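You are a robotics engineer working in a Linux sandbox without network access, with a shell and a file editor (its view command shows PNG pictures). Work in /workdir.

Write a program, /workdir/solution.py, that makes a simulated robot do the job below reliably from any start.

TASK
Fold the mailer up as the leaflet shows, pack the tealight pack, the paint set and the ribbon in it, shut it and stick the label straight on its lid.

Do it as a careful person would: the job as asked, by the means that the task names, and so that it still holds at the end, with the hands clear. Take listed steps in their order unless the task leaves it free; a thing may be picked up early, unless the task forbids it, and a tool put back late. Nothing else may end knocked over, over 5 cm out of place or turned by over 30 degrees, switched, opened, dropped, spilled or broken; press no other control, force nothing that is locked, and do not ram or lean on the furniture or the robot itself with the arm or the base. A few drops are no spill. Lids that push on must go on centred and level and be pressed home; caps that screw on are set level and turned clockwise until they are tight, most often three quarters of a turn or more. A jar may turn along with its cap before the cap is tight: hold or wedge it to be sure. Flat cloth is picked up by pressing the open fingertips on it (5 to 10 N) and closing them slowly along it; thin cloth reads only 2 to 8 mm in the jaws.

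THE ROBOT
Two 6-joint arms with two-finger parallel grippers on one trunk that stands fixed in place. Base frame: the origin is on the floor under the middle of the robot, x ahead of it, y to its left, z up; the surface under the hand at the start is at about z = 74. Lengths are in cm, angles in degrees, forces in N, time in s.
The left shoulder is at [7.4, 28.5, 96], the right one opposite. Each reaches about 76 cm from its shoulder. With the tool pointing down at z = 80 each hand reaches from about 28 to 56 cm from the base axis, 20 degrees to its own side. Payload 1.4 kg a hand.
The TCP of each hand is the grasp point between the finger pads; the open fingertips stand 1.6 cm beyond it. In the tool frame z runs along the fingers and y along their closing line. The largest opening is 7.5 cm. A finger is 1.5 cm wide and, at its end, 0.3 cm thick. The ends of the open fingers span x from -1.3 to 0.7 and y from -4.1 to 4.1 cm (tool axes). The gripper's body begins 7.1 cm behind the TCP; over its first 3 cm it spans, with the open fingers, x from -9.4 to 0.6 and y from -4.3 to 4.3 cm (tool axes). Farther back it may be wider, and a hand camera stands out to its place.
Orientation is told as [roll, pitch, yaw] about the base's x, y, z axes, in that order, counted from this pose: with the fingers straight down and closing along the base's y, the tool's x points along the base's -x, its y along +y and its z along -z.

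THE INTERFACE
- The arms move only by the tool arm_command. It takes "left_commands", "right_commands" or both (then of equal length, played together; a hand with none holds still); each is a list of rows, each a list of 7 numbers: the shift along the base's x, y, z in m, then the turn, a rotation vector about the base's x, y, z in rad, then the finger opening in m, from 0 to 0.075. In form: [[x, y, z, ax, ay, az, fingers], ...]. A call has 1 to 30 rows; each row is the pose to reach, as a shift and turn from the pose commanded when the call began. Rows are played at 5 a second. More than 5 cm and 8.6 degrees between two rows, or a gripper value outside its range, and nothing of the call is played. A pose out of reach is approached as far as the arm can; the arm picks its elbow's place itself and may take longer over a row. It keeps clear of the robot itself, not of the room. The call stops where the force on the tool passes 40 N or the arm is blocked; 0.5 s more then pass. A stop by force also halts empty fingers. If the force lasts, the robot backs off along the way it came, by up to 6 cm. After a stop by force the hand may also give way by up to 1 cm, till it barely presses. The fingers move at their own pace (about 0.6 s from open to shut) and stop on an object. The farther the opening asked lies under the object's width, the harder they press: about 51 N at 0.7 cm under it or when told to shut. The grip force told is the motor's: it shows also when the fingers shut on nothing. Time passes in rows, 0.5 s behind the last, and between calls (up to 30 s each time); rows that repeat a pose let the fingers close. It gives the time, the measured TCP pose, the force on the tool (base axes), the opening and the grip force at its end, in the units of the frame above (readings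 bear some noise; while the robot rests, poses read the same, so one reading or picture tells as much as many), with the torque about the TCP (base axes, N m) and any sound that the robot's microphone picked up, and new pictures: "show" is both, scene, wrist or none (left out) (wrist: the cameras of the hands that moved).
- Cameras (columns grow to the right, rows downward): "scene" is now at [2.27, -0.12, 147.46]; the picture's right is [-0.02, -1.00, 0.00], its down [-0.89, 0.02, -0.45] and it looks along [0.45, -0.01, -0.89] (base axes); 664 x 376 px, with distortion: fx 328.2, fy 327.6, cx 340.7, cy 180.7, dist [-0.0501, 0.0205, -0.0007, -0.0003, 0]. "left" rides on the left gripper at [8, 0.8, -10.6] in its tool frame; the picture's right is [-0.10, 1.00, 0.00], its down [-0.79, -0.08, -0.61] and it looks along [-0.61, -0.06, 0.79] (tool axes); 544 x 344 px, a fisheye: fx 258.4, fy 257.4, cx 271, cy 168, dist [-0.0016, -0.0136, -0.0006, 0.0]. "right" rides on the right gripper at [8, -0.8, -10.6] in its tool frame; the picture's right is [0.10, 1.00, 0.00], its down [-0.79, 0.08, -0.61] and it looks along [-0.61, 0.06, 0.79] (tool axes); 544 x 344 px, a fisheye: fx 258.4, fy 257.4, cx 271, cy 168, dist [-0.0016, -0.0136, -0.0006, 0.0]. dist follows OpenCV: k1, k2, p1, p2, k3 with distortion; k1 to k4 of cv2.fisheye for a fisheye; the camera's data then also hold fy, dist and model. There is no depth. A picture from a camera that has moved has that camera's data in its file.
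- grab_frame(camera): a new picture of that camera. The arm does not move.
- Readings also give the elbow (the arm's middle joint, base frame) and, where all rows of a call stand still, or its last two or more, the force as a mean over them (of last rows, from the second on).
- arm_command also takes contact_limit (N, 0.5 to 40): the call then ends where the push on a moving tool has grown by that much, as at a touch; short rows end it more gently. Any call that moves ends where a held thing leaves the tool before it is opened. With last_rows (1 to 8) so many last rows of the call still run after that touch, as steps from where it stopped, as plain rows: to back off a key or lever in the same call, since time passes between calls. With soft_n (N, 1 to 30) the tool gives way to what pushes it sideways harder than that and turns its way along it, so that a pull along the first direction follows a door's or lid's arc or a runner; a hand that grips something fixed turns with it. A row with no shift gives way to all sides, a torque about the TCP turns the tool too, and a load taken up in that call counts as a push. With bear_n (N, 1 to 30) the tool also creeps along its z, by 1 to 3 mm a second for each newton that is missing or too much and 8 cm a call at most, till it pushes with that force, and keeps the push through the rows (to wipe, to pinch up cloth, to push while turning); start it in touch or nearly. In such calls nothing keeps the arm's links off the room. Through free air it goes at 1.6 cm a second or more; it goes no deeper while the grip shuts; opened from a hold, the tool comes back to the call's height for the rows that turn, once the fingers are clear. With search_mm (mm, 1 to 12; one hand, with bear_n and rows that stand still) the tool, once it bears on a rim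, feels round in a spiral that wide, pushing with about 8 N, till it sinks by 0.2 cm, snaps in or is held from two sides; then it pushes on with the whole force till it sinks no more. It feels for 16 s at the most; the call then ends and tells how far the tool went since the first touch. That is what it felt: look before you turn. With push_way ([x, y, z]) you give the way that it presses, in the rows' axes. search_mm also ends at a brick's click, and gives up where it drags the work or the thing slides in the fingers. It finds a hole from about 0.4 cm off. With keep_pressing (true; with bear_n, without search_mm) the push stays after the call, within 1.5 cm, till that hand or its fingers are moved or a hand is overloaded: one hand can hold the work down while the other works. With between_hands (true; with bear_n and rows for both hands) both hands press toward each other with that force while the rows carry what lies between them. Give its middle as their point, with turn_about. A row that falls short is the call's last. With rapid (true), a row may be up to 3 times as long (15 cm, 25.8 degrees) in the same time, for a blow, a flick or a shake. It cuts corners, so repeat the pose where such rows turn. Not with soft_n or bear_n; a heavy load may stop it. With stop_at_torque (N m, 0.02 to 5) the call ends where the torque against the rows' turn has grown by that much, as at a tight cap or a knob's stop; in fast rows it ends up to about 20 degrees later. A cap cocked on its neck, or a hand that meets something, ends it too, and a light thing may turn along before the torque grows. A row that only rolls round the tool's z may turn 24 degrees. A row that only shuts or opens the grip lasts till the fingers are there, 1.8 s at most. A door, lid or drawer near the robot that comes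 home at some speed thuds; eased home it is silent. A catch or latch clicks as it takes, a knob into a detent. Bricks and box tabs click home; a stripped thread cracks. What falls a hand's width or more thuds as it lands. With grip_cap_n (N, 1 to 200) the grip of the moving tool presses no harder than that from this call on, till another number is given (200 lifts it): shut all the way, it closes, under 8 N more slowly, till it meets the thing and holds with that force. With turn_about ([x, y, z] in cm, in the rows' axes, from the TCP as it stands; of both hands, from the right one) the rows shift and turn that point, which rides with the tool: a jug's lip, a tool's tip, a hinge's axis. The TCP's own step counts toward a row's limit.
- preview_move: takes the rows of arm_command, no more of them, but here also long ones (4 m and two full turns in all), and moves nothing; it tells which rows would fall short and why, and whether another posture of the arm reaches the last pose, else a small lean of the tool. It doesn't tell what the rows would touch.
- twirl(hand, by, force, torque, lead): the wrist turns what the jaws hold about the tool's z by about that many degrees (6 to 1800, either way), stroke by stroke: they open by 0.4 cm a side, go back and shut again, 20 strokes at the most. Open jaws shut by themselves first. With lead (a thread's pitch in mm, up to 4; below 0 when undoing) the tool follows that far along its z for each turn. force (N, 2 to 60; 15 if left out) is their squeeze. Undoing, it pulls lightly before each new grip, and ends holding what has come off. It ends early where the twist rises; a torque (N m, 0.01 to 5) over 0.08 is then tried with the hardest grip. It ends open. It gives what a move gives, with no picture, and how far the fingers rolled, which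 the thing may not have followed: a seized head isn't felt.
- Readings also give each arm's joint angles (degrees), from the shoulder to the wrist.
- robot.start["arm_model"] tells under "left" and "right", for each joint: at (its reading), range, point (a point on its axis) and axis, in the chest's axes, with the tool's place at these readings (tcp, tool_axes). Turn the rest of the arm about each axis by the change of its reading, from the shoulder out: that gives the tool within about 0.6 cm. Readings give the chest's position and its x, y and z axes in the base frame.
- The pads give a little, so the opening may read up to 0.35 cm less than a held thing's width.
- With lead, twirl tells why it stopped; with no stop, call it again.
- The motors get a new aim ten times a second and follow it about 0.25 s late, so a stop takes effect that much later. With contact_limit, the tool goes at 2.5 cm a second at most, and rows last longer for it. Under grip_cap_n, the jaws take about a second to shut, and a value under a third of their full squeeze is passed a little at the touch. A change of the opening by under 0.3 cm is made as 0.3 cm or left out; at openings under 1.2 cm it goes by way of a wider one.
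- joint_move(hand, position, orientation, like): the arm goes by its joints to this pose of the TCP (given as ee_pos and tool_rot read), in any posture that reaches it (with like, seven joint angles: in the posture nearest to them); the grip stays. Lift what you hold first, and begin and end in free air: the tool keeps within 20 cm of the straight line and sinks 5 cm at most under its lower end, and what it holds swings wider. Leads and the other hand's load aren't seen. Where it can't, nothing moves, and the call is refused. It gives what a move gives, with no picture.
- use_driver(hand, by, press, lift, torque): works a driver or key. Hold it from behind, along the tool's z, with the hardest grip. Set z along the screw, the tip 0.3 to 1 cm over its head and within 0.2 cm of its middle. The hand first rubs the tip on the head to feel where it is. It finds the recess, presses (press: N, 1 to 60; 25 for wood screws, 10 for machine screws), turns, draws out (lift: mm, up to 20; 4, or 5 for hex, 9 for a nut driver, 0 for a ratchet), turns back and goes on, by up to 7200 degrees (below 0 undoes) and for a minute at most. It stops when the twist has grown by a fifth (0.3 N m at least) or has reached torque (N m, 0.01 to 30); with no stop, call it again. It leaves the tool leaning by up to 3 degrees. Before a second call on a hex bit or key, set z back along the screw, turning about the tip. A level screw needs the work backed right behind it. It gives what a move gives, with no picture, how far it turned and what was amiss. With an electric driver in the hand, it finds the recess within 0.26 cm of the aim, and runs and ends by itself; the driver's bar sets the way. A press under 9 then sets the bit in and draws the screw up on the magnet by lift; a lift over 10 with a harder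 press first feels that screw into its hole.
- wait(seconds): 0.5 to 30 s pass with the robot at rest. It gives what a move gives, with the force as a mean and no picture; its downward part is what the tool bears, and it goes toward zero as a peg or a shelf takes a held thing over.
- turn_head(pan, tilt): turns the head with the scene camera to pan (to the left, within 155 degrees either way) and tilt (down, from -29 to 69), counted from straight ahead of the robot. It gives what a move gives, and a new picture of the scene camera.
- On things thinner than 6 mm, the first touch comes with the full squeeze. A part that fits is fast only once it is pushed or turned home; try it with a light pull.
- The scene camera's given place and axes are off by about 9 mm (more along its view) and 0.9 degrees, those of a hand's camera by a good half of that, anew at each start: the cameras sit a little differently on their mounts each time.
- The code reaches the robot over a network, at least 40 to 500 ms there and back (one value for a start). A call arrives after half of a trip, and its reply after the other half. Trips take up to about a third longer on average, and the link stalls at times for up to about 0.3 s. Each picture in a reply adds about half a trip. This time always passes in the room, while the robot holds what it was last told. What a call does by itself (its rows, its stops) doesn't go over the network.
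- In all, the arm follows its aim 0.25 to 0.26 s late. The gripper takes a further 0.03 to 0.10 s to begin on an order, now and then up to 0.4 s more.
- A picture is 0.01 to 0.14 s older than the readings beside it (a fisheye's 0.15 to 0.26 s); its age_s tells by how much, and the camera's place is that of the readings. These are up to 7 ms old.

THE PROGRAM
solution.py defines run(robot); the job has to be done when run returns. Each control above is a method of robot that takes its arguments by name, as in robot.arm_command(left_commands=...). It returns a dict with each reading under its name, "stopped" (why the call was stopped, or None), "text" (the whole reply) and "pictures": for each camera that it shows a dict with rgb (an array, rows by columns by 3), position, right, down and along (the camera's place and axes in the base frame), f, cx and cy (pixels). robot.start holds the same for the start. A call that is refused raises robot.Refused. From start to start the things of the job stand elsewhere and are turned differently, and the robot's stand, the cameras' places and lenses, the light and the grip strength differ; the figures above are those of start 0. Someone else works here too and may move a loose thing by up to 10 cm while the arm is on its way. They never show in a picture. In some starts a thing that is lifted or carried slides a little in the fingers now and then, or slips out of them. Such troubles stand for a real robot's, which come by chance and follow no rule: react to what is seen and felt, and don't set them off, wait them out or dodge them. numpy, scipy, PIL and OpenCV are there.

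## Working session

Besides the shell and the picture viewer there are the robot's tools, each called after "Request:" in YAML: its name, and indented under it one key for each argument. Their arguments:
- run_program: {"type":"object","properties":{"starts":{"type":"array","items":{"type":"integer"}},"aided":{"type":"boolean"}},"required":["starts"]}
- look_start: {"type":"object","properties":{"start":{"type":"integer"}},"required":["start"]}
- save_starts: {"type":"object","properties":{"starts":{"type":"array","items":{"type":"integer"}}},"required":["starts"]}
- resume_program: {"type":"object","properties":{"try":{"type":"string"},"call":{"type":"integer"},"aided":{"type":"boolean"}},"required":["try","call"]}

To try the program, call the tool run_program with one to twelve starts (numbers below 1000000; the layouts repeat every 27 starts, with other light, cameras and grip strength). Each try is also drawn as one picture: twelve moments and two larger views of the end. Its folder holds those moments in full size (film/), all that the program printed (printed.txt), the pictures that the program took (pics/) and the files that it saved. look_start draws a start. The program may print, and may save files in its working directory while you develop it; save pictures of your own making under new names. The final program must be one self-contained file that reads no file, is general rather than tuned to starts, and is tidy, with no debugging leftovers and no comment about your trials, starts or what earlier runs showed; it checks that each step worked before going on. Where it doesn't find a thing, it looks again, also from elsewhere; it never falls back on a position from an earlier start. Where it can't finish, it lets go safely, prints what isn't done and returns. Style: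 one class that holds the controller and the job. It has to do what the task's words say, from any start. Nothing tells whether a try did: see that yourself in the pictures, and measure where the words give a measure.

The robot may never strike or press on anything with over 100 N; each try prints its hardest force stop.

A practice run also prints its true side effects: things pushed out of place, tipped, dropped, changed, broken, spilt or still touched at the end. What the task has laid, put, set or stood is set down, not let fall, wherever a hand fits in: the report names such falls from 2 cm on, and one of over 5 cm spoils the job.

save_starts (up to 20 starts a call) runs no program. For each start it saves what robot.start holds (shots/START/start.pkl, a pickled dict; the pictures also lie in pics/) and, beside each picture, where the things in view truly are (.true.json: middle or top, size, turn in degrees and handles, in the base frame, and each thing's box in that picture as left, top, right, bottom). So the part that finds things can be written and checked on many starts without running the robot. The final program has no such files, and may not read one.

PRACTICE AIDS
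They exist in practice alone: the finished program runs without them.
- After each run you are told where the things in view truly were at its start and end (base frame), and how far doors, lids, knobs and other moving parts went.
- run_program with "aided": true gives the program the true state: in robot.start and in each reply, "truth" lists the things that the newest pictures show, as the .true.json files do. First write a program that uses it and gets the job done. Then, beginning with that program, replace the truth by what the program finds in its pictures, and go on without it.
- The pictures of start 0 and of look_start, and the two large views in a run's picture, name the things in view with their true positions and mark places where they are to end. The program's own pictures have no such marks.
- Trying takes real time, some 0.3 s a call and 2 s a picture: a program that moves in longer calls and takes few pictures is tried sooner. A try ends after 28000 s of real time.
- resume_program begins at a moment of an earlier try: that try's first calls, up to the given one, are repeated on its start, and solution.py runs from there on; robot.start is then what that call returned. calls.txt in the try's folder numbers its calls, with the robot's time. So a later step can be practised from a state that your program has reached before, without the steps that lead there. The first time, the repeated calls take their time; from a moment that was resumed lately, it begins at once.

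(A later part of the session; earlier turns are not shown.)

```bash
cd /workdir; cat src/3_sight.py
```

```text
    # ---------------------------------------------------------------- cameras

    @staticmethod
    def project(camera, points):
        x, y, z = np.moveaxis((np.asarray(points, float) - camera.position) @ camera.axes, -1, 0)
        k = camera.dist
        if camera.fisheye:
            radius = np.hypot(x, y) + 1e-12
            angle = np.minimum(np.arctan2(radius, z), 1.6)
            t = angle * angle
            scale = angle * (1 + t * (k[0] + t * (k[1] + t * (k[2] + t * k[3])))) / radius
            a, b = x * scale, y * scale
        else:
            a, b = x / np.maximum(z, 1e-3), y / np.maximum(z, 1e-3)
            t = np.minimum(a * a + b * b, 2.5)
            scale = 1 + t * (k[0] + t * (k[1] + t * k[4]))
            a, b = (a * scale + 2 * k[2] * a * b + k[3] * (t + 2 * a * a),
                    b * scale + k[2] * (t + 2 * b * b) + 2 * k[3] * a * b)
        return np.stack([a, b], -1) * camera.focal + camera.centre

    @staticmethod
    def shifted(camera, error):
        return SimpleNamespace(**{**vars(camera), "position": camera.position + error[:3],
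                                  "axes": turn(error[3:]) @ camera.axes})

    def hand_camera(self, arm, camera, error):
        tip, rot = self.true_pose(arm, camera.q, error)
        return tip + rot @ (camera.mount[0] + error[12:15]), rot @ turn(error[15:18]) @ camera.mount[1]

    def look(self, name="scene"):
        """A new picture of that camera with the place where the camera truly is."""
        shot = self.robot.grab_frame(camera=name)["pictures"][name]
        axes = Rotation.from_matrix(np.array([shot["right"], shot["down"], shot["along"]]).T).as_matrix()
        camera = SimpleNamespace(
            rgb=shot["rgb"], position=np.array(shot["position"]), axes=axes, dist=shot["dist"],
            fisheye=shot["model"] == "fisheye", focal=np.array([shot["f"], shot["fy"]]),
            centre=np.array([shot["cx"], shot["cy"]]))
        if name == "scene":
            return self.shifted(camera, self.scene_error)
        arm = self.arms[name]
        camera.q = self.read_joints(name)
        tcp, rot = self.fk(arm, camera.q)[:2]
        camera.mount = rot.T @ (camera.position - tcp) - TIP, rot.T @ axes
        camera.position, camera.axes = self.hand_camera(arm, camera, arm.error)
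        return camera

    @staticmethod
    def sample(image, pixels):
        return map_coordinates(np.asarray(image, np.float32), [pixels[..., 1], pixels[..., 0]], order=1)

    @staticmethod
    def channels(camera):
        return np.moveaxis(cv2.GaussianBlur(camera.rgb.astype(np.float32), (0, 0), 0.7) + 4, -1, 0)

    def card_colours(self, camera):
        """Masks of the pink card and the wood, and a picture that is bright on the card."""
        red, green, blue = self.channels(camera)
        tint, lit = np.log(red * blue / green ** 2), red + green + blue > 150
        return (np.float32(lit & (tint > 0.18) & (tint < 0.9)), np.float32(lit & (tint < 0.05) & (red > 1.2 * blue)),
                red + blue - 2 * green)

    def free_mask(self, camera):
        """The pixels that show the bare table or the card."""
        red, green, blue = self.channels(camera)
        warmth = np.log(red / blue)
        return ((warmth > np.percentile(warmth[self.card_colours(camera)[1] > 0], 70) - 0.26)
                | (red * blue > 1.08 * green ** 2) & (red > 1.15 * green))

    # ---------------------------------------------------------------- seeing the mailer

    def rims(self, angles, eye):
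        """Points round each panel, on the face that is seen from eye, in the mailer's frame."""
        rims = []
        for name, rim in RIMS.items():
            points = self.folded(name, np.vstack([[*rim[0], 1], np.c_[rim, np.zeros(len(rim))]]), angles)
            normal = points[0] - points[1]
            rims.append(points[1:] + normal * np.sign((eye - points[1]) @ normal) * CARD / 2)
        return np.vstack(rims)

    @staticmethod
    def per_panel(points):
        return np.split(points, np.cumsum([len(rim) for rim in RIMS.values()])[:-1])

    def silhouette(self, pixels, shape):
        mask = np.zeros(shape[:2], np.float32)
        for polygon in self.per_panel(np.round(np.clip(pixels, -2000, 2000) * 8).astype(np.int32)):
            cv2.fillPoly(mask, [polygon], 1, shift=3)
        return mask

    def outline(self, pixels, shape):
        """Which of the rims' pixels lie on the mailer's outline, and the way out of it at each."""
        mask = self.silhouette(pixels, shape)
        across = np.vstack([np.roll(rim, -1, 0) - np.roll(rim, 1, 0) for rim in self.per_panel(pixels)])
        across = across[:, ::-1] * [1, -1] / (np.linalg.norm(across, axis=1)[:, None] + 1e-9)
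        outward = self.sample(mask, pixels - 3 * across) - self.sample(mask, pixels + 3 * across)
        index = np.nonzero((abs(outward) > 0.9) & (pixels > 5).all(1) & (pixels < np.array(shape[1::-1]) - 5).all(1))[0]
        return index, across[index] * np.sign(outward[index])[:, None]

    def fit_outline(self, camera, draw, guesses, spread):
        """Fits the numbers x for which draw(x), the rims' pixels, follow the card's edges in the picture."""
        pink, wood, bright = self.card_colours(camera)
        index, across = self.outline(draw(np.zeros(len(spread))), pink.shape)
        score = pink - wood

        def overlap(x):
            pixels = draw(x)[index]
            return sum(gap / abs(gap) * self.sample(score, pixels - gap * across).sum() for gap in (-7, -3, 3, 7))

        x = max(guesses, key=overlap)
        for span in (12, 8, 5, 3, 3):
            pixels = draw(x)
            index, across = self.outline(pixels, pink.shape)
            lines = pixels[index, None] + np.arange(-span - 3, span + 3.01, 0.25)[:, None] * across[:, None]
            profile = self.sample(bright, lines)
            drop = (profile[:, :-6] - profile[:, 6:])[:, 9:-9]
            edge, each = drop.argmax(1) + 12, np.arange(len(lines))
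            good = ((self.sample(pink, lines[each, edge - 10]) > 0.9) & (drop.max(1) > 8)
                    & (self.sample(wood, lines[each, edge + 12]) > 0.5))
            if good.sum() < 20:
                return None
            seen = lines[each, edge][good]

            def misses(more):
                return np.r_[((draw(x + more)[index[good]] - seen) * across[good]).sum(1), (x + more) / spread]

            fit = least_squares(misses, np.zeros(len(x)), loss="soft_l1", f_scale=0.5, ftol=1e-3)
            x = fit.x = x + fit.x
        fit.matched = (abs(fit.fun[:good.sum()]) < 1.2).sum()
        fit.wrong = ((self.sample(wood, pixels[index] - 4 * across) > 0.9)
                     | (self.sample(pink, pixels[index] + 4 * across) > 0.9)).sum()
        return fit

    def fit_mailer(self, camera, loose, reach):
        """Fits the mailer's place, within reach of where it was, and the angles of the loose creases."""
        eye = self.local(camera.position)
        rims = self.rims(self.angles, eye)

        def angles(x):
            return {**self.angles, **{name: self.angles.get(name, 0) + more for name, more in zip(loose, x[3:])}}

        def draw(x):
            return self.project(camera, self.at(self.rims(angles(x), eye) if x[3:].any() else rims, self.box + x[:3]))

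        shifts = np.arange(-reach, reach + 0.1, 1.0)
        fit = self.fit_outline(camera, draw, [np.r_[x, y, yaw, np.zeros(len(loose))] for x in shifts for y in shifts
                                              for yaw in np.arange(-reach, reach + 0.1, 2) * 3],
                               np.r_[5, 5, 15, [6] * len(loose)])
        if fit:
            fit.box, fit.angles = self.box + fit.x[:3], angles(fit.x)
        return fit

    def locate(self, *loose):
        """Looks where the mailer is now and how far the loose creases are bent; gives how far it had moved."""
        for reach in (2, 12):
            fit = self.fit_mailer(self.look(), loose, reach)
            if fit and fit.matched > max(20, 2 * fit.wrong):
                self.box, self.angles = fit.box, fit.angles
                return np.linalg.norm(fit.x[:3] / [1, 1, 4])
        raise RuntimeError("the mailer doesn't look as it should")

    def plan_view(self, camera, image, height, size=0.5):
        """The image as seen from above on a level at this height over the table, and each cell's x and y."""
        x, y = np.meshgrid(np.arange(-10, 110, size), np.arange(-75, 75, size), indexing="ij")
        return self.sample(image, self.project(camera, np.stack([x, y, np.full_like(x, TABLE + height)], -1))), x, y

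    def find_blank(self, camera):
        plan, x, y = self.plan_view(camera, self.card_colours(camera)[0], CARD)
        best = 0.75, None
        for yaw in range(-180, 180, 3):
            shape = self.silhouette((FLAT @ turn([0, 0, yaw])[:2, :2].T * 2 + 64)[:, ::-1], (129, 129))
            _, score, _, (column, row) = cv2.minMaxLoc(cv2.matchTemplate(plan, shape, cv2.TM_CCOEFF_NORMED))
            if score > best[0]:
                best = score, np.array([x[row + 64, 0], y[0, column + 64], yaw])
        return best[1]

    # ---------------------------------------------------------------- seeing the other things

    def thing_mask(self, camera, name):
        """The pixels in that thing's colour; of the tealight pack, only the orange sides stand out."""
        red, green, blue = self.channels(camera)
        if name == "tealight pack":
            return np.uint8((blue < 0.55 * green) & (red > 1.15 * green) & (red < 1.9 * green))
        light = np.median(green[self.card_colours(camera)[1] > 0])
        mask = np.uint8({"paint set": (green > 1.1 * red) & (green > 1.04 * blue) & (green > 25),
                         "ribbon": (red > 1.75 * green) & (red > 50),
                         "label": (blue > 0.8 * red) & (green > 0.87 * red) & (green > 0.85 * light)}[name])
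        mask = cv2.morphologyEx(mask, cv2.MORPH_CLOSE, np.ones((3, 3)))
        return cv2.drawContours(mask, cv2.findContours(mask, cv2.RETR_EXTERNAL, cv2.CHAIN_APPROX_NONE)[0], -1, 1, -1)

    @staticmethod
    def corners(name, margin=0.0):
        """That thing's lower and upper ring of corners about its middle."""
        ring = np.array([[1, 1], [-1, 1], [-1, -1], [1, -1]])
        if name == "ribbon":
            ring = np.array([[cos(angle), sin(angle)] for angle in range(0, 360, 15)])
        return np.array([np.c_[ring, np.full(len(ring), z)] for z in (-1, 1)]) * (np.array(SIZES[name]) / 2 + margin)

    def fit_thing(self, camera, name, mask, centre, rot, ways, guesses=()):
        """Shifts and turns a thing by amounts of the given ways till it covers the mask; a full match scores 1."""
        axes = facing((centre - camera.position) / np.linalg.norm(centre - camera.position), rot @ [0.6, 0.7, 0.1])
        depth, cells = (centre - camera.position) @ axes[:, 2], np.moveaxis(np.mgrid[-100:100, -100:100], 0, -1) / 10
        seen = self.sample(mask, self.project(camera, centre + cells[..., ::-1] @ axes[:, :2].T))
        rings = np.array([self.corners(name), self.corners(name, 0.7)])

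        def pose(amounts):
            return centre + amounts @ ways[:, :3], turn(amounts @ ways[:, 3:]) @ rot

        def mismatch(amounts):
            middle, spin = pose(amounts)
            points = (rings @ spin.T + middle - camera.position) @ axes
            thing, around = np.int32((points[..., :2] / points[..., 2:] * depth * 10 + 100) * 16)
            drawn = np.zeros(seen.shape, np.float32)
            cv2.fillConvexPoly(drawn, cv2.convexHull(np.vstack(around)), -1, shift=4)
            cv2.fillConvexPoly(drawn, cv2.convexHull(np.vstack(thing)), 1, shift=4)
            if name == "tealight pack":
                cv2.fillConvexPoly(drawn, thing[1], -1, shift=4)
            return 1e-3 * amounts @ amounts - (drawn * seen).sum() / max((drawn > 0).sum(), 1)

        amounts = min([np.zeros(len(ways)), *guesses], key=mismatch)
        for size in (1, 0.4):
            simplex = amounts + np.vstack([np.zeros(len(ways)), np.eye(len(ways)) * size])
            fit = minimize(mismatch, amounts, method="Nelder-Mead", options=dict(initial_simplex=simplex, xatol=0.03))
            amounts = fit.x
        return SimpleNamespace(centre=pose(amounts)[0], rot=pose(amounts)[1], score=-fit.fun)

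    def find_thing(self, camera, name, level):
        """The best match for a thing that lies flat about this high over the table, or None."""
        mask, height = self.thing_mask(camera, name), level + SIZES[name][2] / 2
        plan, x, y = self.plan_view(camera, mask, height)
        _, _, blobs, middles = cv2.connectedComponentsWithStats(np.uint8(plan > 0.3))
        ways = np.diag([1.5, 1.5, 0.4 if name == "label" and camera.fisheye else 0, 0, 0, 40])[[0, 1, 2, 5]]
        steps, yaws = np.arange(-3, 3.1, 0.5), [0] if name == "ribbon" else np.arange(-90, 90, 18) / 40
        guesses, fits = [np.array([a, b, 0, yaw]) for a in steps for b in steps for yaw in yaws], []
        for area, (column, row) in zip(blobs[1:, 4] / 4, middles[1:]):
            centre = np.array([x[0, 0] + row / 2, y[0, 0] + column / 2, TABLE + height])
            if 2 < area < 90 and 15 < centre[0] < 80:
                fits.append(self.fit_thing(camera, name, mask, centre, np.eye(3), ways, guesses))
        found = max(fits, key=lambda fit: fit.score, default=None)
        if not found or found.score < (0.7 if name == "label" else 0.45):
            return None
        around = self.project(camera, self.corners(name, 1)[0] @ found.rot.T + found.centre + UP)
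        if level == BOARD and self.sample(self.free_mask(camera), around).mean() > 0.7:
            return self.find_thing(camera, name, 0)
        found.yaw = (atan(found.rot[1, 0], found.rot[0, 0]) + 90) % 180 - 90
        return found

    def radial(self, hand, point, **more):
        """The waypoint at this point with the tool leaning toward that hand's shoulder as little as reach allows."""
        away = point - self.arms[hand].points[0]
        goals = [waypoint(point, rpy(0, -back, atan(away[1], away[0])), **more) for back in range(5, 61, 5)]
        return next((goal for goal in goals if self.margin(hand, goal) > 1), None)

    def seek(self, hand, name, level, neighbours=()):
        """Finds a thing with a hand's camera: where the scene camera sees it or its neighbours, else all round."""
        scene = self.look()
        hints = [found.centre[:2] for found in (self.find_thing(scene, each, level) for each in (name, *neighbours))
                 if found and not self.in_tray(found.centre)]
        for spot in hints + [np.array([x, y * SIDE[hand]]) for x, y in ((45, 26), (62, 28), (60, 48), (40, 48))]:
            away = spot - self.arms[hand].points[0, :2]
            goal = self.radial(hand, np.r_[spot - 6 * away / np.linalg.norm(away), TABLE + level + 10], grip=7.5,
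                               free=True)
            if goal:
                self.move(step=3.5, rest=2, **{hand: goal})
                found = self.find_thing(self.look(hand), name, level)
                if found and not self.in_tray(found.centre):
                    return found
        raise RuntimeError(f"the {name} was not found")

    def in_tray(self, point):
        return (abs(self.local(point)[:2]) < [6.5, 10]).all()

    def choose_place(self, needs, best):
        """The place for the mailer nearest to the best one for the arms where the points in needs are clear."""
        self.park(*HANDS)
        camera = self.look()
        free, x, y = self.plan_view(camera, self.free_mask(camera), 0)
        free = cv2.morphologyEx(np.uint8(free > 0.5), cv2.MORPH_CLOSE, np.ones((3, 3)))
        room = (cv2.distanceTransform(free, cv2.DIST_L2, 5) - cv2.distanceTransform(1 - free, cv2.DIST_L2, 5)) / 2

        def cost(place):
            clear = self.sample(room, (needs + place - [x[0, 0], y[0, 0]])[:, ::-1] * 2).min()
            return 8 * max(0, 2 - clear) + np.linalg.norm((place - best) * [2, 1])

        return np.r_[min(np.mgrid[36:43.1:0.5, -12:14.1:0.5].reshape(2, -1).T, key=cost), 0]

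    # ---------------------------------------------------------------- calibration

    def camera_from_blank(self, camera):
        """Where the camera is if the flat blank lies at self.box, with the weight of that estimate, or None."""
        rims, shifts = self.at(self.rims({}, 100 * UP), self.box), np.arange(-4.2, 4.3, 0.6)
        fit = self.fit_outline(camera, lambda error: self.project(self.shifted(camera, error), rims),
                               [np.array([x, y, 0, 0, 0, yaw]) for x in shifts for y in shifts for yaw in (-4, 0, 4)],
                               np.full(6, 20))
        if not fit or fit.matched < max(55, 3 * fit.wrong):
            return None
        spread = 2.0 * np.linalg.inv(fit.jac.T @ fit.jac) + np.diag([0.06] * 3 + [0.15] * 3) ** 2
        return self.shifted(camera, fit.x), np.linalg.cholesky(np.linalg.inv(spread)).T

    def find_fingertips(self, cameras):
        """Pixels of the open fingers' tips, which stand dark in every picture of a hand's camera."""
        image = cv2.GaussianBlur(np.median([c.rgb.max(2) for c in cameras], 0).astype(np.float32), (0, 0), 0.6)
        mounted = SimpleNamespace(**{**vars(cameras[0]), "position": cameras[0].mount[0] + TIP,
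                                     "axes": cameras[0].mount[1]})
        found = []
        for left, top in self.project(mounted, TIP_CORNERS).astype(int) - 28:
            window = image[top:top + 70, left:left + 56]
            labels = cv2.connectedComponents((window < np.percentile(window, 12) + 45).astype(np.uint8))[1]
            rows, columns = np.nonzero(labels == np.bincount(labels[-1])[1:].argmax() + 1)
            point = np.array([columns[rows <= rows.min() + 1].mean(), rows.min()])
            line = point + np.arange(-4, 4.01, 0.1)[:, None] * [0, 1]
            profile = self.sample(window, line)
            point = line[np.argmax(profile < (profile[:10].mean() + profile[-10:].mean()) / 2)]
            line = point + [0, 1.5] + np.arange(-5, 5.01, 0.25)[:, None] * [1, 0]
            profile = self.sample(window, line)
            weight = np.clip(min(profile[0], profile[-1]) - profile - 10, 1e-6, None)
            found.append([left + weight @ line[:, 0] / weight.sum(), top + point[1]])
        return mounted, np.array(found)

    def survey_poses(self, hand, count=8):
        """Well-reached poses, as unlike as may be, from which that hand's camera sees the blank."""
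        arm, side, random = self.arms[hand], SIDE[hand], np.random.default_rng(0)
        poses, joints = [], []
        for sample in random.uniform([-30, -35, 0, -9, -10, 6], [30, 10, 100, 10, 14, 15], (3000, 6)):
            roll, pitch, yaw, u, v, height = sample
            tip, rot = self.at([u, side * v, height], self.box), rpy(roll, pitch, -side * yaw)
            sight, eye, wrist = rot @ [-0.35, 0, 0.94], tip + rot @ [8, 0, -12.2], tip + rot @ [-4.4, 0, -18]
            target = self.local(eye + sight * (TABLE - eye[2]) / sight[2])
            q, margin = self.ik(arm, tip, rot)
            if (len(poses) < 60 and np.linalg.norm(target - [3, 0, 0]) < 14 and min(eye[0], wrist[0]) > 23
                    and eye[2] > TABLE + 14 and margin > 2):
                poses.append(waypoint(tip, rot, 7.5, free=True))
                joints.append(q / [10, 15, 20, 20, 20, 30])
        chosen, joints = [0], np.array(joints)
        while len(chosen) < count:
            chosen.append(np.linalg.norm(joints[:, None] - joints[chosen], axis=2).min(1).argmax())
        return [poses[index] for index in sorted(chosen, key=lambda index: joints[index, 0])]

    def calibrate(self, scene, views):
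        """Fits both arms, the cameras' mounts and the blank's place to pictures of the blank."""
        fixes = {hand: list(filter(None, map(self.camera_from_blank, views[hand]))) for hand in HANDS}
        scene_fix = self.camera_from_blank(scene)
        if scene_fix is None or min(map(len, fixes.values())) < 4:
            return False
        tips = {hand: self.find_fingertips(views[hand]) for hand in HANDS}
        spread = np.r_[0.6, 0.8, 0.8, 2, 2, 2.5, [0.5] * 3, [0.7] * 3, [0.35] * 3, [0.4] * 3, [0.1] * 3]

        def moved(camera, change):
            spin, centre = turn([0, 0, change[2]]), np.r_[self.box[:2], 0]
            return spin @ (camera.position - centre) + centre + [*change[:2], 0], spin @ camera.axes, spin

        def gap(position, axes, camera, change):
            seen, seen_axes, spin = moved(camera, change)
            return np.r_[spin.T @ (position - seen), spin.T @ np.degrees(cv2.Rodrigues(axes @ seen_axes.T)[0].ravel())]

        def misses(x):
            out = [gap(scene.position, scene.axes, scene_fix[0], x[42:]) / ([0.8] * 3 + [0.9] * 3)]
            for hand, error in zip(HANDS, (x[:21], x[21:42])):
                out += [weight @ gap(*self.hand_camera(self.arms[hand], seen, error), seen, x[42:])
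                        for seen, weight in fixes[hand]]
                mounted, pixels = tips[hand]
                out += [(self.project(self.shifted(mounted, error[12:18]), TIP_CORNERS) - pixels).ravel() / 0.5,
                        error / spread]
            return np.concatenate(out)

        fit = least_squares(misses, np.zeros(45), loss="soft_l1", f_scale=2.0, ftol=1e-4)
        self.arms["left"].error, self.arms["right"].error = fit.x[:21], fit.x[21:42]
        position, axes, _ = moved(scene_fix[0], fit.x[42:])
        self.scene_error = np.r_[position - scene.position, turn_of(axes @ scene.axes.T)]
        self.box = self.box + fit.x[42:]
        return True

    def survey(self):
        """Finds the blank and calibrates the robot on it; begins again if the blank moves meanwhile."""
        self.park(*HANDS)
        for pan, tilt in ((0, 60), (0, 60), (0, 55), (15, 60), (-15, 60)):
            self.reply = self.robot.turn_head(pan=pan, tilt=tilt)
            scene, views = self.look(), {hand: [] for hand in HANDS}
            self.box = self.find_blank(scene)
            if self.box is None:
                continue
            for hand in HANDS:
                for goal in self.survey_poses(hand):
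                    self.move(step=3.5, rest=2, **{hand: goal})
                    views[hand].append(self.look(hand))
                self.park(hand)
            first, last = self.fit_mailer(scene, (), 2), self.fit_mailer(self.look(), (), 2)
            if first and last and abs(first.box - last.box).max() < 0.4 and self.calibrate(scene, views):
                return
        raise RuntimeError("the flat mailer was not found")
```

```bash
cd /workdir; cat src/4_fold.py
```

```text
    # ---------------------------------------------------------------- placing the blank, raising the front wall

    def slide_blank(self):
        """Presses the open fingers on the blank and slides it to where there is room to fold it."""
        goal = self.choose_place(ROOM_RIGHT, [np.clip(self.box[0], 38, 40), np.clip(self.box[1], -1, 5)])
        for _ in range(3):
            if (abs(goal - self.box) < [0.8, 1.0, 4.0]).all():
                return
            hand = "right" if self.box[1] + goal[1] < -6 else "left"
            arm, rot = self.arms[hand], lean(hand, 90, 30, 0)
            touch = waypoint([1, 0, CARD] - 0.65 * rot[:, 0], rot, 7.5, -6 * UP)
            self.approach(hand, beside(touch, 8 * UP, free=True))
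            self.work(hand, [beside(touch, UP), {**touch, "step": 1}])
            arm.held_box, self.box = goal, goal
            for _ in range(4):
                self.work(hand, touch, step=1.5, rest=3)
                self.locate()
                if (abs(goal - self.box) < [0.4, 0.5, 2.0]).all():
                    break
                arm.held_box = goal + np.clip(arm.held_box - self.box, [-4, -4, -12], [4, 4, 12])
            arm.held_box = None
            self.work(hand, [touch, beside(touch, UP), beside(touch, 8 * UP)])
            self.stand_by(hand)
            self.locate()
        if (abs(goal - self.box) > [1.5, 2.0, 7.0]).any():
            raise RuntimeError("the blank didn't slide to its place")

    def stand_by(self, *hands):
        self.work(step=4, **{hand: waypoint([-3, 28 * SIDE[hand], 17], lean(hand, 45, 25, 15), free=True)
                             for hand in hands})

    def approach(self, hand, path, *loose):
        """Brings a hand near the mailer, and follows it if it has been moved meanwhile."""
        for _ in range(3):
            self.work(hand, path, step=3.5, rest=2)
            if self.locate(*loose) < 1.5:
                return

    @staticmethod
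    def front_axes(hand, angle):
        """The ways up the front wall, into the mailer and along the crease away from that hand."""
        return np.array([[-cos(angle), 0, sin(angle)], [sin(angle), 0, cos(angle)], [0, -SIDE[hand], 0]])

    def straddle(self, hand, angle, press=0, lift=0, span=6.8, **more):
        """One finger stands on the base just behind the front crease, the other at the front wall's edge."""
        up, into, along = self.front_axes(hand, angle)
        rot, heel = facing(along * sin(25) - into * cos(25), -along), [-5.05, 0, CARD] - 4 * along
        tip, force = heel + up * span / 2 - 0.65 * rot[:, 0], [3 if lift else 0, 0, -press]
        return waypoint(tip, rot, push=np.r_[force, np.cross(heel - tip, force) + [0, lift, 0]], **more)

    def pinch(self, hand, angle, press=0, lift=0, height=3.25, station=6, **more):
        """The fingers have the front wall between them, press its crease on the table and bend it with lift."""
        up, _, along = self.front_axes(hand, angle)
        force = -press * UP
        return waypoint([-5.62, 0, CARD / 2] - station * along + height * up,
                        facing(along * sin(30) - up * cos(30), -along),
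                        push=np.r_[force, np.cross(-height * up, force) + [0, lift, 0]], **more)

    def lift_front_edge(self, hand):
        flat = self.straddle(hand, -3, span=7.2, grip=7.4)
        self.approach(hand, beside(flat, 7 * UP, free=True), "front")
        self.work(hand, beside(flat, 1.5 * UP))
        self.settle(hand)
        self.work(hand, [{**flat, "step": 1}, self.straddle(hand, -3, 20, span=7.2, grip=7.4)])
        self.work(hand, dict(grip=0), rest=6, grip_cap_n=8)
        self.work(hand, [self.straddle(hand, a, 20, min(28, 10 + 2 * a), rows=3) for a in range(3, 40, 6)], rest=10)
        lifted = self.width(hand) > 5
        self.work(hand, self.straddle(hand, 39, 10, grip=7.5), rest=4, grip_cap_n=200)
        self.work(hand, [self.straddle(hand, 39, grip=7.5), beside(self.straddle(hand, 39, grip=7.5), 5 * UP)])
        self.angles["front"] = 25 if lifted else 8
        self.locate("front")
        return lifted

    def bend_front(self, hand):
        def pinch(*args, **more):
            return self.pinch(hand, *args, **{"station": 4, "height": 3.5, **more})

        under = -0.4 * self.front_axes(hand, 45)[1]
        self.work(hand, [pinch(70, height=10, grip=5), beside(pinch(45, height=8, grip=5), under),
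                         beside(pinch(45, grip=5), under, step=1)])
        self.work(hand, pinch(45, 4, 20, rows=5), rest=5)
        pinched = self.width(hand) > 0.12
        if pinched:
            self.work(hand, [pinch(a, 6, 30) for a in range(50, 121, 5)], rest=3)
            self.work(hand, [pinch(a, 2) for a in range(110, 60, -8)])
            self.angles["front"] = 62
        self.work(hand, pinch(62, grip=3.5), rest=3)
        self.work(hand, pinch(62, height=11, grip=3.5))
        return pinched

    def hold_front(self, station=6):
        """The left hand takes the front wall and holds it upright, pressed on the table."""
        for _ in range(3):
            self.approach("left", self.pinch("left", self.angles["front"], height=13, station=station, grip=3,
                                             free=True))
            angle = self.angles["front"]
            self.work("left", self.pinch("left", angle, height=7.3, station=station, grip=3))
            self.settle("left")
            self.work("left", [self.pinch("left", angle, station=station, grip=3, step=1.5), dict(grip=0, rows=2)],
                      rest=3)
            if 0.12 < self.width("left") < 0.7:
                self.arms["left"].held_box, self.angles["front"] = self.box, 90
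                self.work("left", [self.pinch("left", a, 10, 18 if angle < 80 else 0, station=station)
                                   for a in np.linspace(angle, 90, 3)])
                return
            self.release_front(angle, station)
        raise RuntimeError("the front wall can't be held")

    def release_front(self, angle=90, station=6):
        self.work("left", [self.pinch("left", angle, station=station), dict(grip=3)], rest=2)
        self.work("left", self.pinch("left", angle, height=13, station=station, grip=3))
        self.arms["left"].held_box = None

    def fold_front(self):
        hand = "right" if self.box[1] > 3 else "left"
        self.stand_by(OTHER[hand])
        if not any(self.lift_front_edge(hand) and self.bend_front(hand) for _ in range(4)):
            raise RuntimeError("the front wall's edge can't be lifted")
        if hand == "right":
            self.stand_by(hand)
        self.locate("front")
        self.hold_front()

    # ---------------------------------------------------------------- back wall, ears and side walls

    def under_lid(self, angle, effort=1):
        """The right fingertips push the lid, and with it the back wall, from behind."""
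        radius, yaw, out, back, gap = (np.interp(angle, [23, 45, 65, 90, 120], keys) for keys in (
            [16.2, 12.6, 10.5, 9.8, 8.3], [13, 7, 3, 0, 0], [70, 70, 70, 66, 55], [4, 4, 3, 0, 0],
            [1.6, 1.5, 1.3, 0.9, 0.5]))
        return self.poke("lid", 5.62 + radius, -6, {"back": angle}, turn([0, 0, -yaw]) @ lean("right", 0, out, back),
                         gap, effort * (0.24 * angle + 4.2) / radius)

    def behind_back(self, angle, force):
        out, gap = (np.interp(angle, [90, 120, 150, 165], keys) for keys in ([58, 50, 35, 25], [0.8, 0.5, 0.3, 0.2]))
        return self.poke("back", 10.92, -5, {"back": angle}, lean("right", 0, out, 0), gap, force)

    def fold_back(self):
        """Tips the blank to get under the lid, and bends the back wall so far over that it stays upright."""
        def hold(*args):
            return self.pinch("left", *args)

        self.work("left", hold(80, 0, 8))
        self.locate()
        under = self.under_lid(23, 0)
        self.work(left=[rolled(hold(80, 0, 8), roll, 14.6) for roll in (8, 16, 24)], right=backed(under, 12, free=True))
        self.work("right", under)
        self.work(left=[rolled(hold(80, 0, 8), 16, 14.6), rolled(hold(82, 0, 10), 8, 14.6), hold(85, 12, 15)],
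                  right=[under, under, self.under_lid(23)])
        self.work(left=hold(90, 12, 35), right=[self.under_lid(angle) for angle in (33, 45, 60, 75, 88, 100)])
        self.work(left=[hold(80, 10, 18), hold(65, 8, 5), hold(58, 8, 5), hold(55, 8, 5)],
                  right=[self.under_lid(110), *(self.behind_back(angle, angle / 20) for angle in (120, 130, 140))])
        for angle, force in ((150, 12), (158, 16), (163, 20), (168, 24), (170, 27)):
            self.work("right", self.behind_back(angle, force), rest=3)
            u, _, height = self.local(self.where("right"))
            if atan(height, u - 5.62) > 156.5:
                break
        self.work("right", {}, rest=12)
        self.work(right=[*(self.behind_back(angle, (angle - 80) / 15) for angle in (150, 135, 120, 105)),
                         self.under_lid(85, 0), self.under_lid(65, 0), backed(self.under_lid(65), 10)],
                  left=[hold(55, 10, 5), hold(58, 10, 5), hold(65, 10, 10), hold(75, 10, 14), hold(90, 10, 18)])
        self.angles.update(back=92, lid=-12, left_back_ear=-33, right_back_ear=-33)
        self.locate("lid", "left_back_ear", "right_back_ear")

    def fold_front_ear(self, hand):
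        ear = hand + "_front_ear"

        def push(angle, force=0):
            return self.poke(ear, -8.62, 12.95 * SIDE[hand], {"front": 90, ear: angle}, lean(hand, 90, 25, 0),
                             np.interp(angle, [90, 150], [0.9, 0.5]), force)

        self.approach(hand, backed(push(-25), 9, free=True))
        self.work(hand, [push(-25), *(push(angle, 1 + angle / 70) for angle in [*range(0, 166, 15), 170])], rest=4)
        self.work(hand, [*map(push, (150, 130, 110, 90, 70)), backed(push(70), 9)])
        self.angles[ear] = 90

    def fold_back_ear(self, hand):
        """Swings the ear forward from behind, then takes a new hold to push it round to the inside."""
        ear, side = hand + "_back_ear", SIDE[hand]

        def swing(angle, force=0):
            yaw, out, back, u, gap = (np.interp(angle, [-25, 5, 50, 90], keys) for keys in (
                [0, -10, -15, -15], [55, 52, 52, 56], [0, 0, 3, 8], [6.7, 6.8, 7.4, 8], [1.2, 1.1, 1, 0.9]))
            return self.poke(ear, u, 13.25 * side, {"back": 89, ear: angle}, lean(hand, yaw, out, back), gap, force)

        def push(angle, force=0):
            out, back, u, wall, gap = (np.interp(angle, [20, 60, 90, 120, 150], keys) for keys in (
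                [30, 28, 25, 22, 20], [28, 25, 22, 22, 22], [9, 9, 8.8, 8.4, 7.8], [88, 88, 86, 82, 79],
                [1.5, 1.7, 1.6, 1, 0.5]))
            return self.poke(ear, u, 13.25 * side, {"back": wall, ear: angle}, lean(hand, 100, out, back), gap, force)

        behind = {**swing(-25), "tip": np.array([10.8, 13 * side, 1.5])}
        self.approach(hand, beside(behind, [-3, 8 * side, 12], free=True), "lid")
        self.work(hand, [beside(behind, [0, 3.5 * side, 9]), beside(behind, [0, side, 2.5]), behind,
                         *(swing(angle, 0.5 + angle / 70) for angle in (-20, 5, 25, 45, 65, 85))], rest=2)
        self.work(hand, [swing(60), swing(30), beside(swing(20), [0, 2.5 * side, 8]), backed(push(20), 9), push(20)])
        self.work(hand, [push(angle, 1 + angle / 70) for angle in (40, 60, 75, 90, 105, 120, 135, 150)], rest=8)
        self.work(hand, [*map(push, (130, 110, 90, 70)), backed(push(70), 8)])
        self.angles[ear] = 90
        self.locate("lid")

    def straighten_back(self):
        """Sets the back wall upright by the lid's edge, and bends the right wing back out of the side flap's way."""
        def fork(lid, yaw, grip, gap, force=0):
            rot = turn([0, 0, yaw]) @ sideways("right", 50, lid)
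            return self.poke("lid", 16.5, -7.9, {"back": 90, "lid": lid}, rot, gap, force, grip, 1)

        around, loose = fork(-15, 0, 7.5, 4.5), fork(-12, 0, 5.5, 2.8)
        self.work("right", [beside(around, [0, -10, 2], free=True), around, fork(-8, 15, 3.5, 0.8),
                            fork(-3, 25, 0.9, 0.15, 2)], rest=4)
        self.work("right", [fork(-8, 15, 4, 1.8), loose, beside(loose, [0, -10, 2])])
        self.angles["left_back_ear"] = -33
        self.locate("lid")

    @staticmethod
    def wall_grip(hand, height=2.2, press=0, **more):
        """The fingers reach down on both sides of that hand's finished side wall."""
        return waypoint([-0.3, 9.47 * SIDE[hand], height], lean(hand, 0, 0, 32), push=-press * UP, **more)

    def roll_side(self, hand):
        """Tips the mailer to get under the side flap and rolls it over the ears."""
        side, holder = SIDE[hand], OTHER[hand]

        def roll(outer, inner, out, grip, gap, force, radius=4.3):
            angles = {hand + "_outer": outer, hand + "_top": inner / 2, hand + "_inner": inner / 2}
            return self.poke(hand + "_inner", -1.3, side * (16.83 + radius), angles, lean(hand, 0, out, 34), gap, force,
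                             grip, side, step=1.2)

        if holder == "left":
            tip_up = [rolled(self.pinch(holder, 82, 0, 8), angle, 14.6) for angle in (8, 16)]
            set_down = [rolled(self.pinch(holder, 86, 0, 15), 8, 14.6), self.pinch(holder, 90, 12, 20)]
        else:
            tip_up = [rolled(self.wall_grip(holder, press=3), angle, -9.97) for angle in (7, 14)]
            set_down = [rolled(self.wall_grip(holder, press=5), 7, -9.97), self.wall_grip(holder, press=10)]
        under = roll(20, 12, 50, 0, 1, 0, 4)
        self.work(**{holder: tip_up, hand: [waypoint([-3, 30 * side, 16], under["rot"], free=True), backed(under, 7)]})
        self.work(hand, under)
        self.work(holder, set_down)
        self.angles.update({f"{hand}_outer": 17, f"{hand}_top": 8, f"{hand}_inner": 7})
        self.locate()
        self.clicks = 0
        self.work(hand, [roll(*keys) for keys in (
            (45, 25, 45, 0, 0.8, 0.8), (70, 40, 35, 0, 0.6, 1.2), (88, 55, 25, 2, 0.4, 1.6), (90, 80, 20, 6, 0.3, 2),
            (90, 105, 15, 5.8, 0.3, 2), (90, 130, 10, 4.6, 0.3, 1))])
        self.work(hand, self.wall_grip(hand, 2.4, 3, grip=3.8), rest=2)
        self.work(hand, self.wall_grip(hand, 2.4, 2), rest=3)
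        self.angles.update({f"{hand}_{name}": 90 for name in ("outer", "top", "inner")})

    def press_tabs(self, hand):
        """Presses on the top of the rolled wall till both of its tabs have clicked into the base."""
        for v, force in ((9.3, 12), (9.1, 18), (9.5, 24), (9.3, 28)):
            top = waypoint([-0.3, v * SIDE[hand], 7.5], lean(hand, 0, 0, 32))
            self.work(hand, self.wall_grip(hand, 2.4, grip=3), rest=2)
            self.work(hand, [self.wall_grip(hand, 7.5, grip=3), top], rest=3)
            self.settle(hand)
            self.work(hand, [beside(top, -0.8 * UP), beside(top, -0.9 * UP, push=-force * UP)], rest=3)
            self.work(hand, top)
            if self.clicks >= 2:
                return
            self.work(hand, [self.wall_grip(hand, 7.5, grip=3.8), self.wall_grip(hand, 0.8, grip=3.8)], rest=2)
            self.work(hand, self.wall_grip(hand, 0.8, 2), rest=3)
        raise RuntimeError(f"the {hand} wall's tabs didn't click home")

    def fold_side(self, hand):
        self.roll_side(hand)
        self.press_tabs(hand)

    def carry_tray(self, goal):
        """The right hand takes the finished wall, carries the mailer to the goal and presses it on the table."""
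        for _ in range(3):
            self.approach("right", self.wall_grip("right", 9, grip=3, free=True), "lid")
            self.work("right", self.wall_grip("right", grip=3, step=1.5))
            self.work("right", self.wall_grip("right"), rest=3)
            if 0.5 < self.width("right") < 1.3:
                self.work("right", self.wall_grip("right", 2.8))
                self.box = self.arms["right"].held_box = goal
                self.work("right", [self.wall_grip("right", 2.8, step=1.5), self.wall_grip("right", press=10)], rest=2)
                self.locate("lid")
                return
            self.let_go_of_tray()
        raise RuntimeError("the side wall can't be held")

    def let_go_of_tray(self):
        self.work("right", [self.wall_grip("right"), dict(grip=3)], rest=2)
        self.work("right", self.wall_grip("right", 10, grip=3))
        self.arms["right"].held_box = None

    def change_hands(self):
        self.release_front()
        self.stand_by(*HANDS)
        self.carry_tray(self.choose_place(ROOM_LEFT, [self.box[0], np.clip(self.box[1], -6, 2)]))

    def place_tray(self):
        """Sets the finished tray where both arms reach it well."""
        self.stand_by("left")
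        self.let_go_of_tray()
        self.stand_by("right")
        goal = self.choose_place(ROOM_TRAY, [self.box[0], np.clip(self.box[1], -6, -1)])
        self.locate("lid")
        if (abs(goal - self.box) > [1.5, 2, 5]).any():
            self.carry_tray(goal)
            self.let_go_of_tray()
            self.stand_by("right")
```

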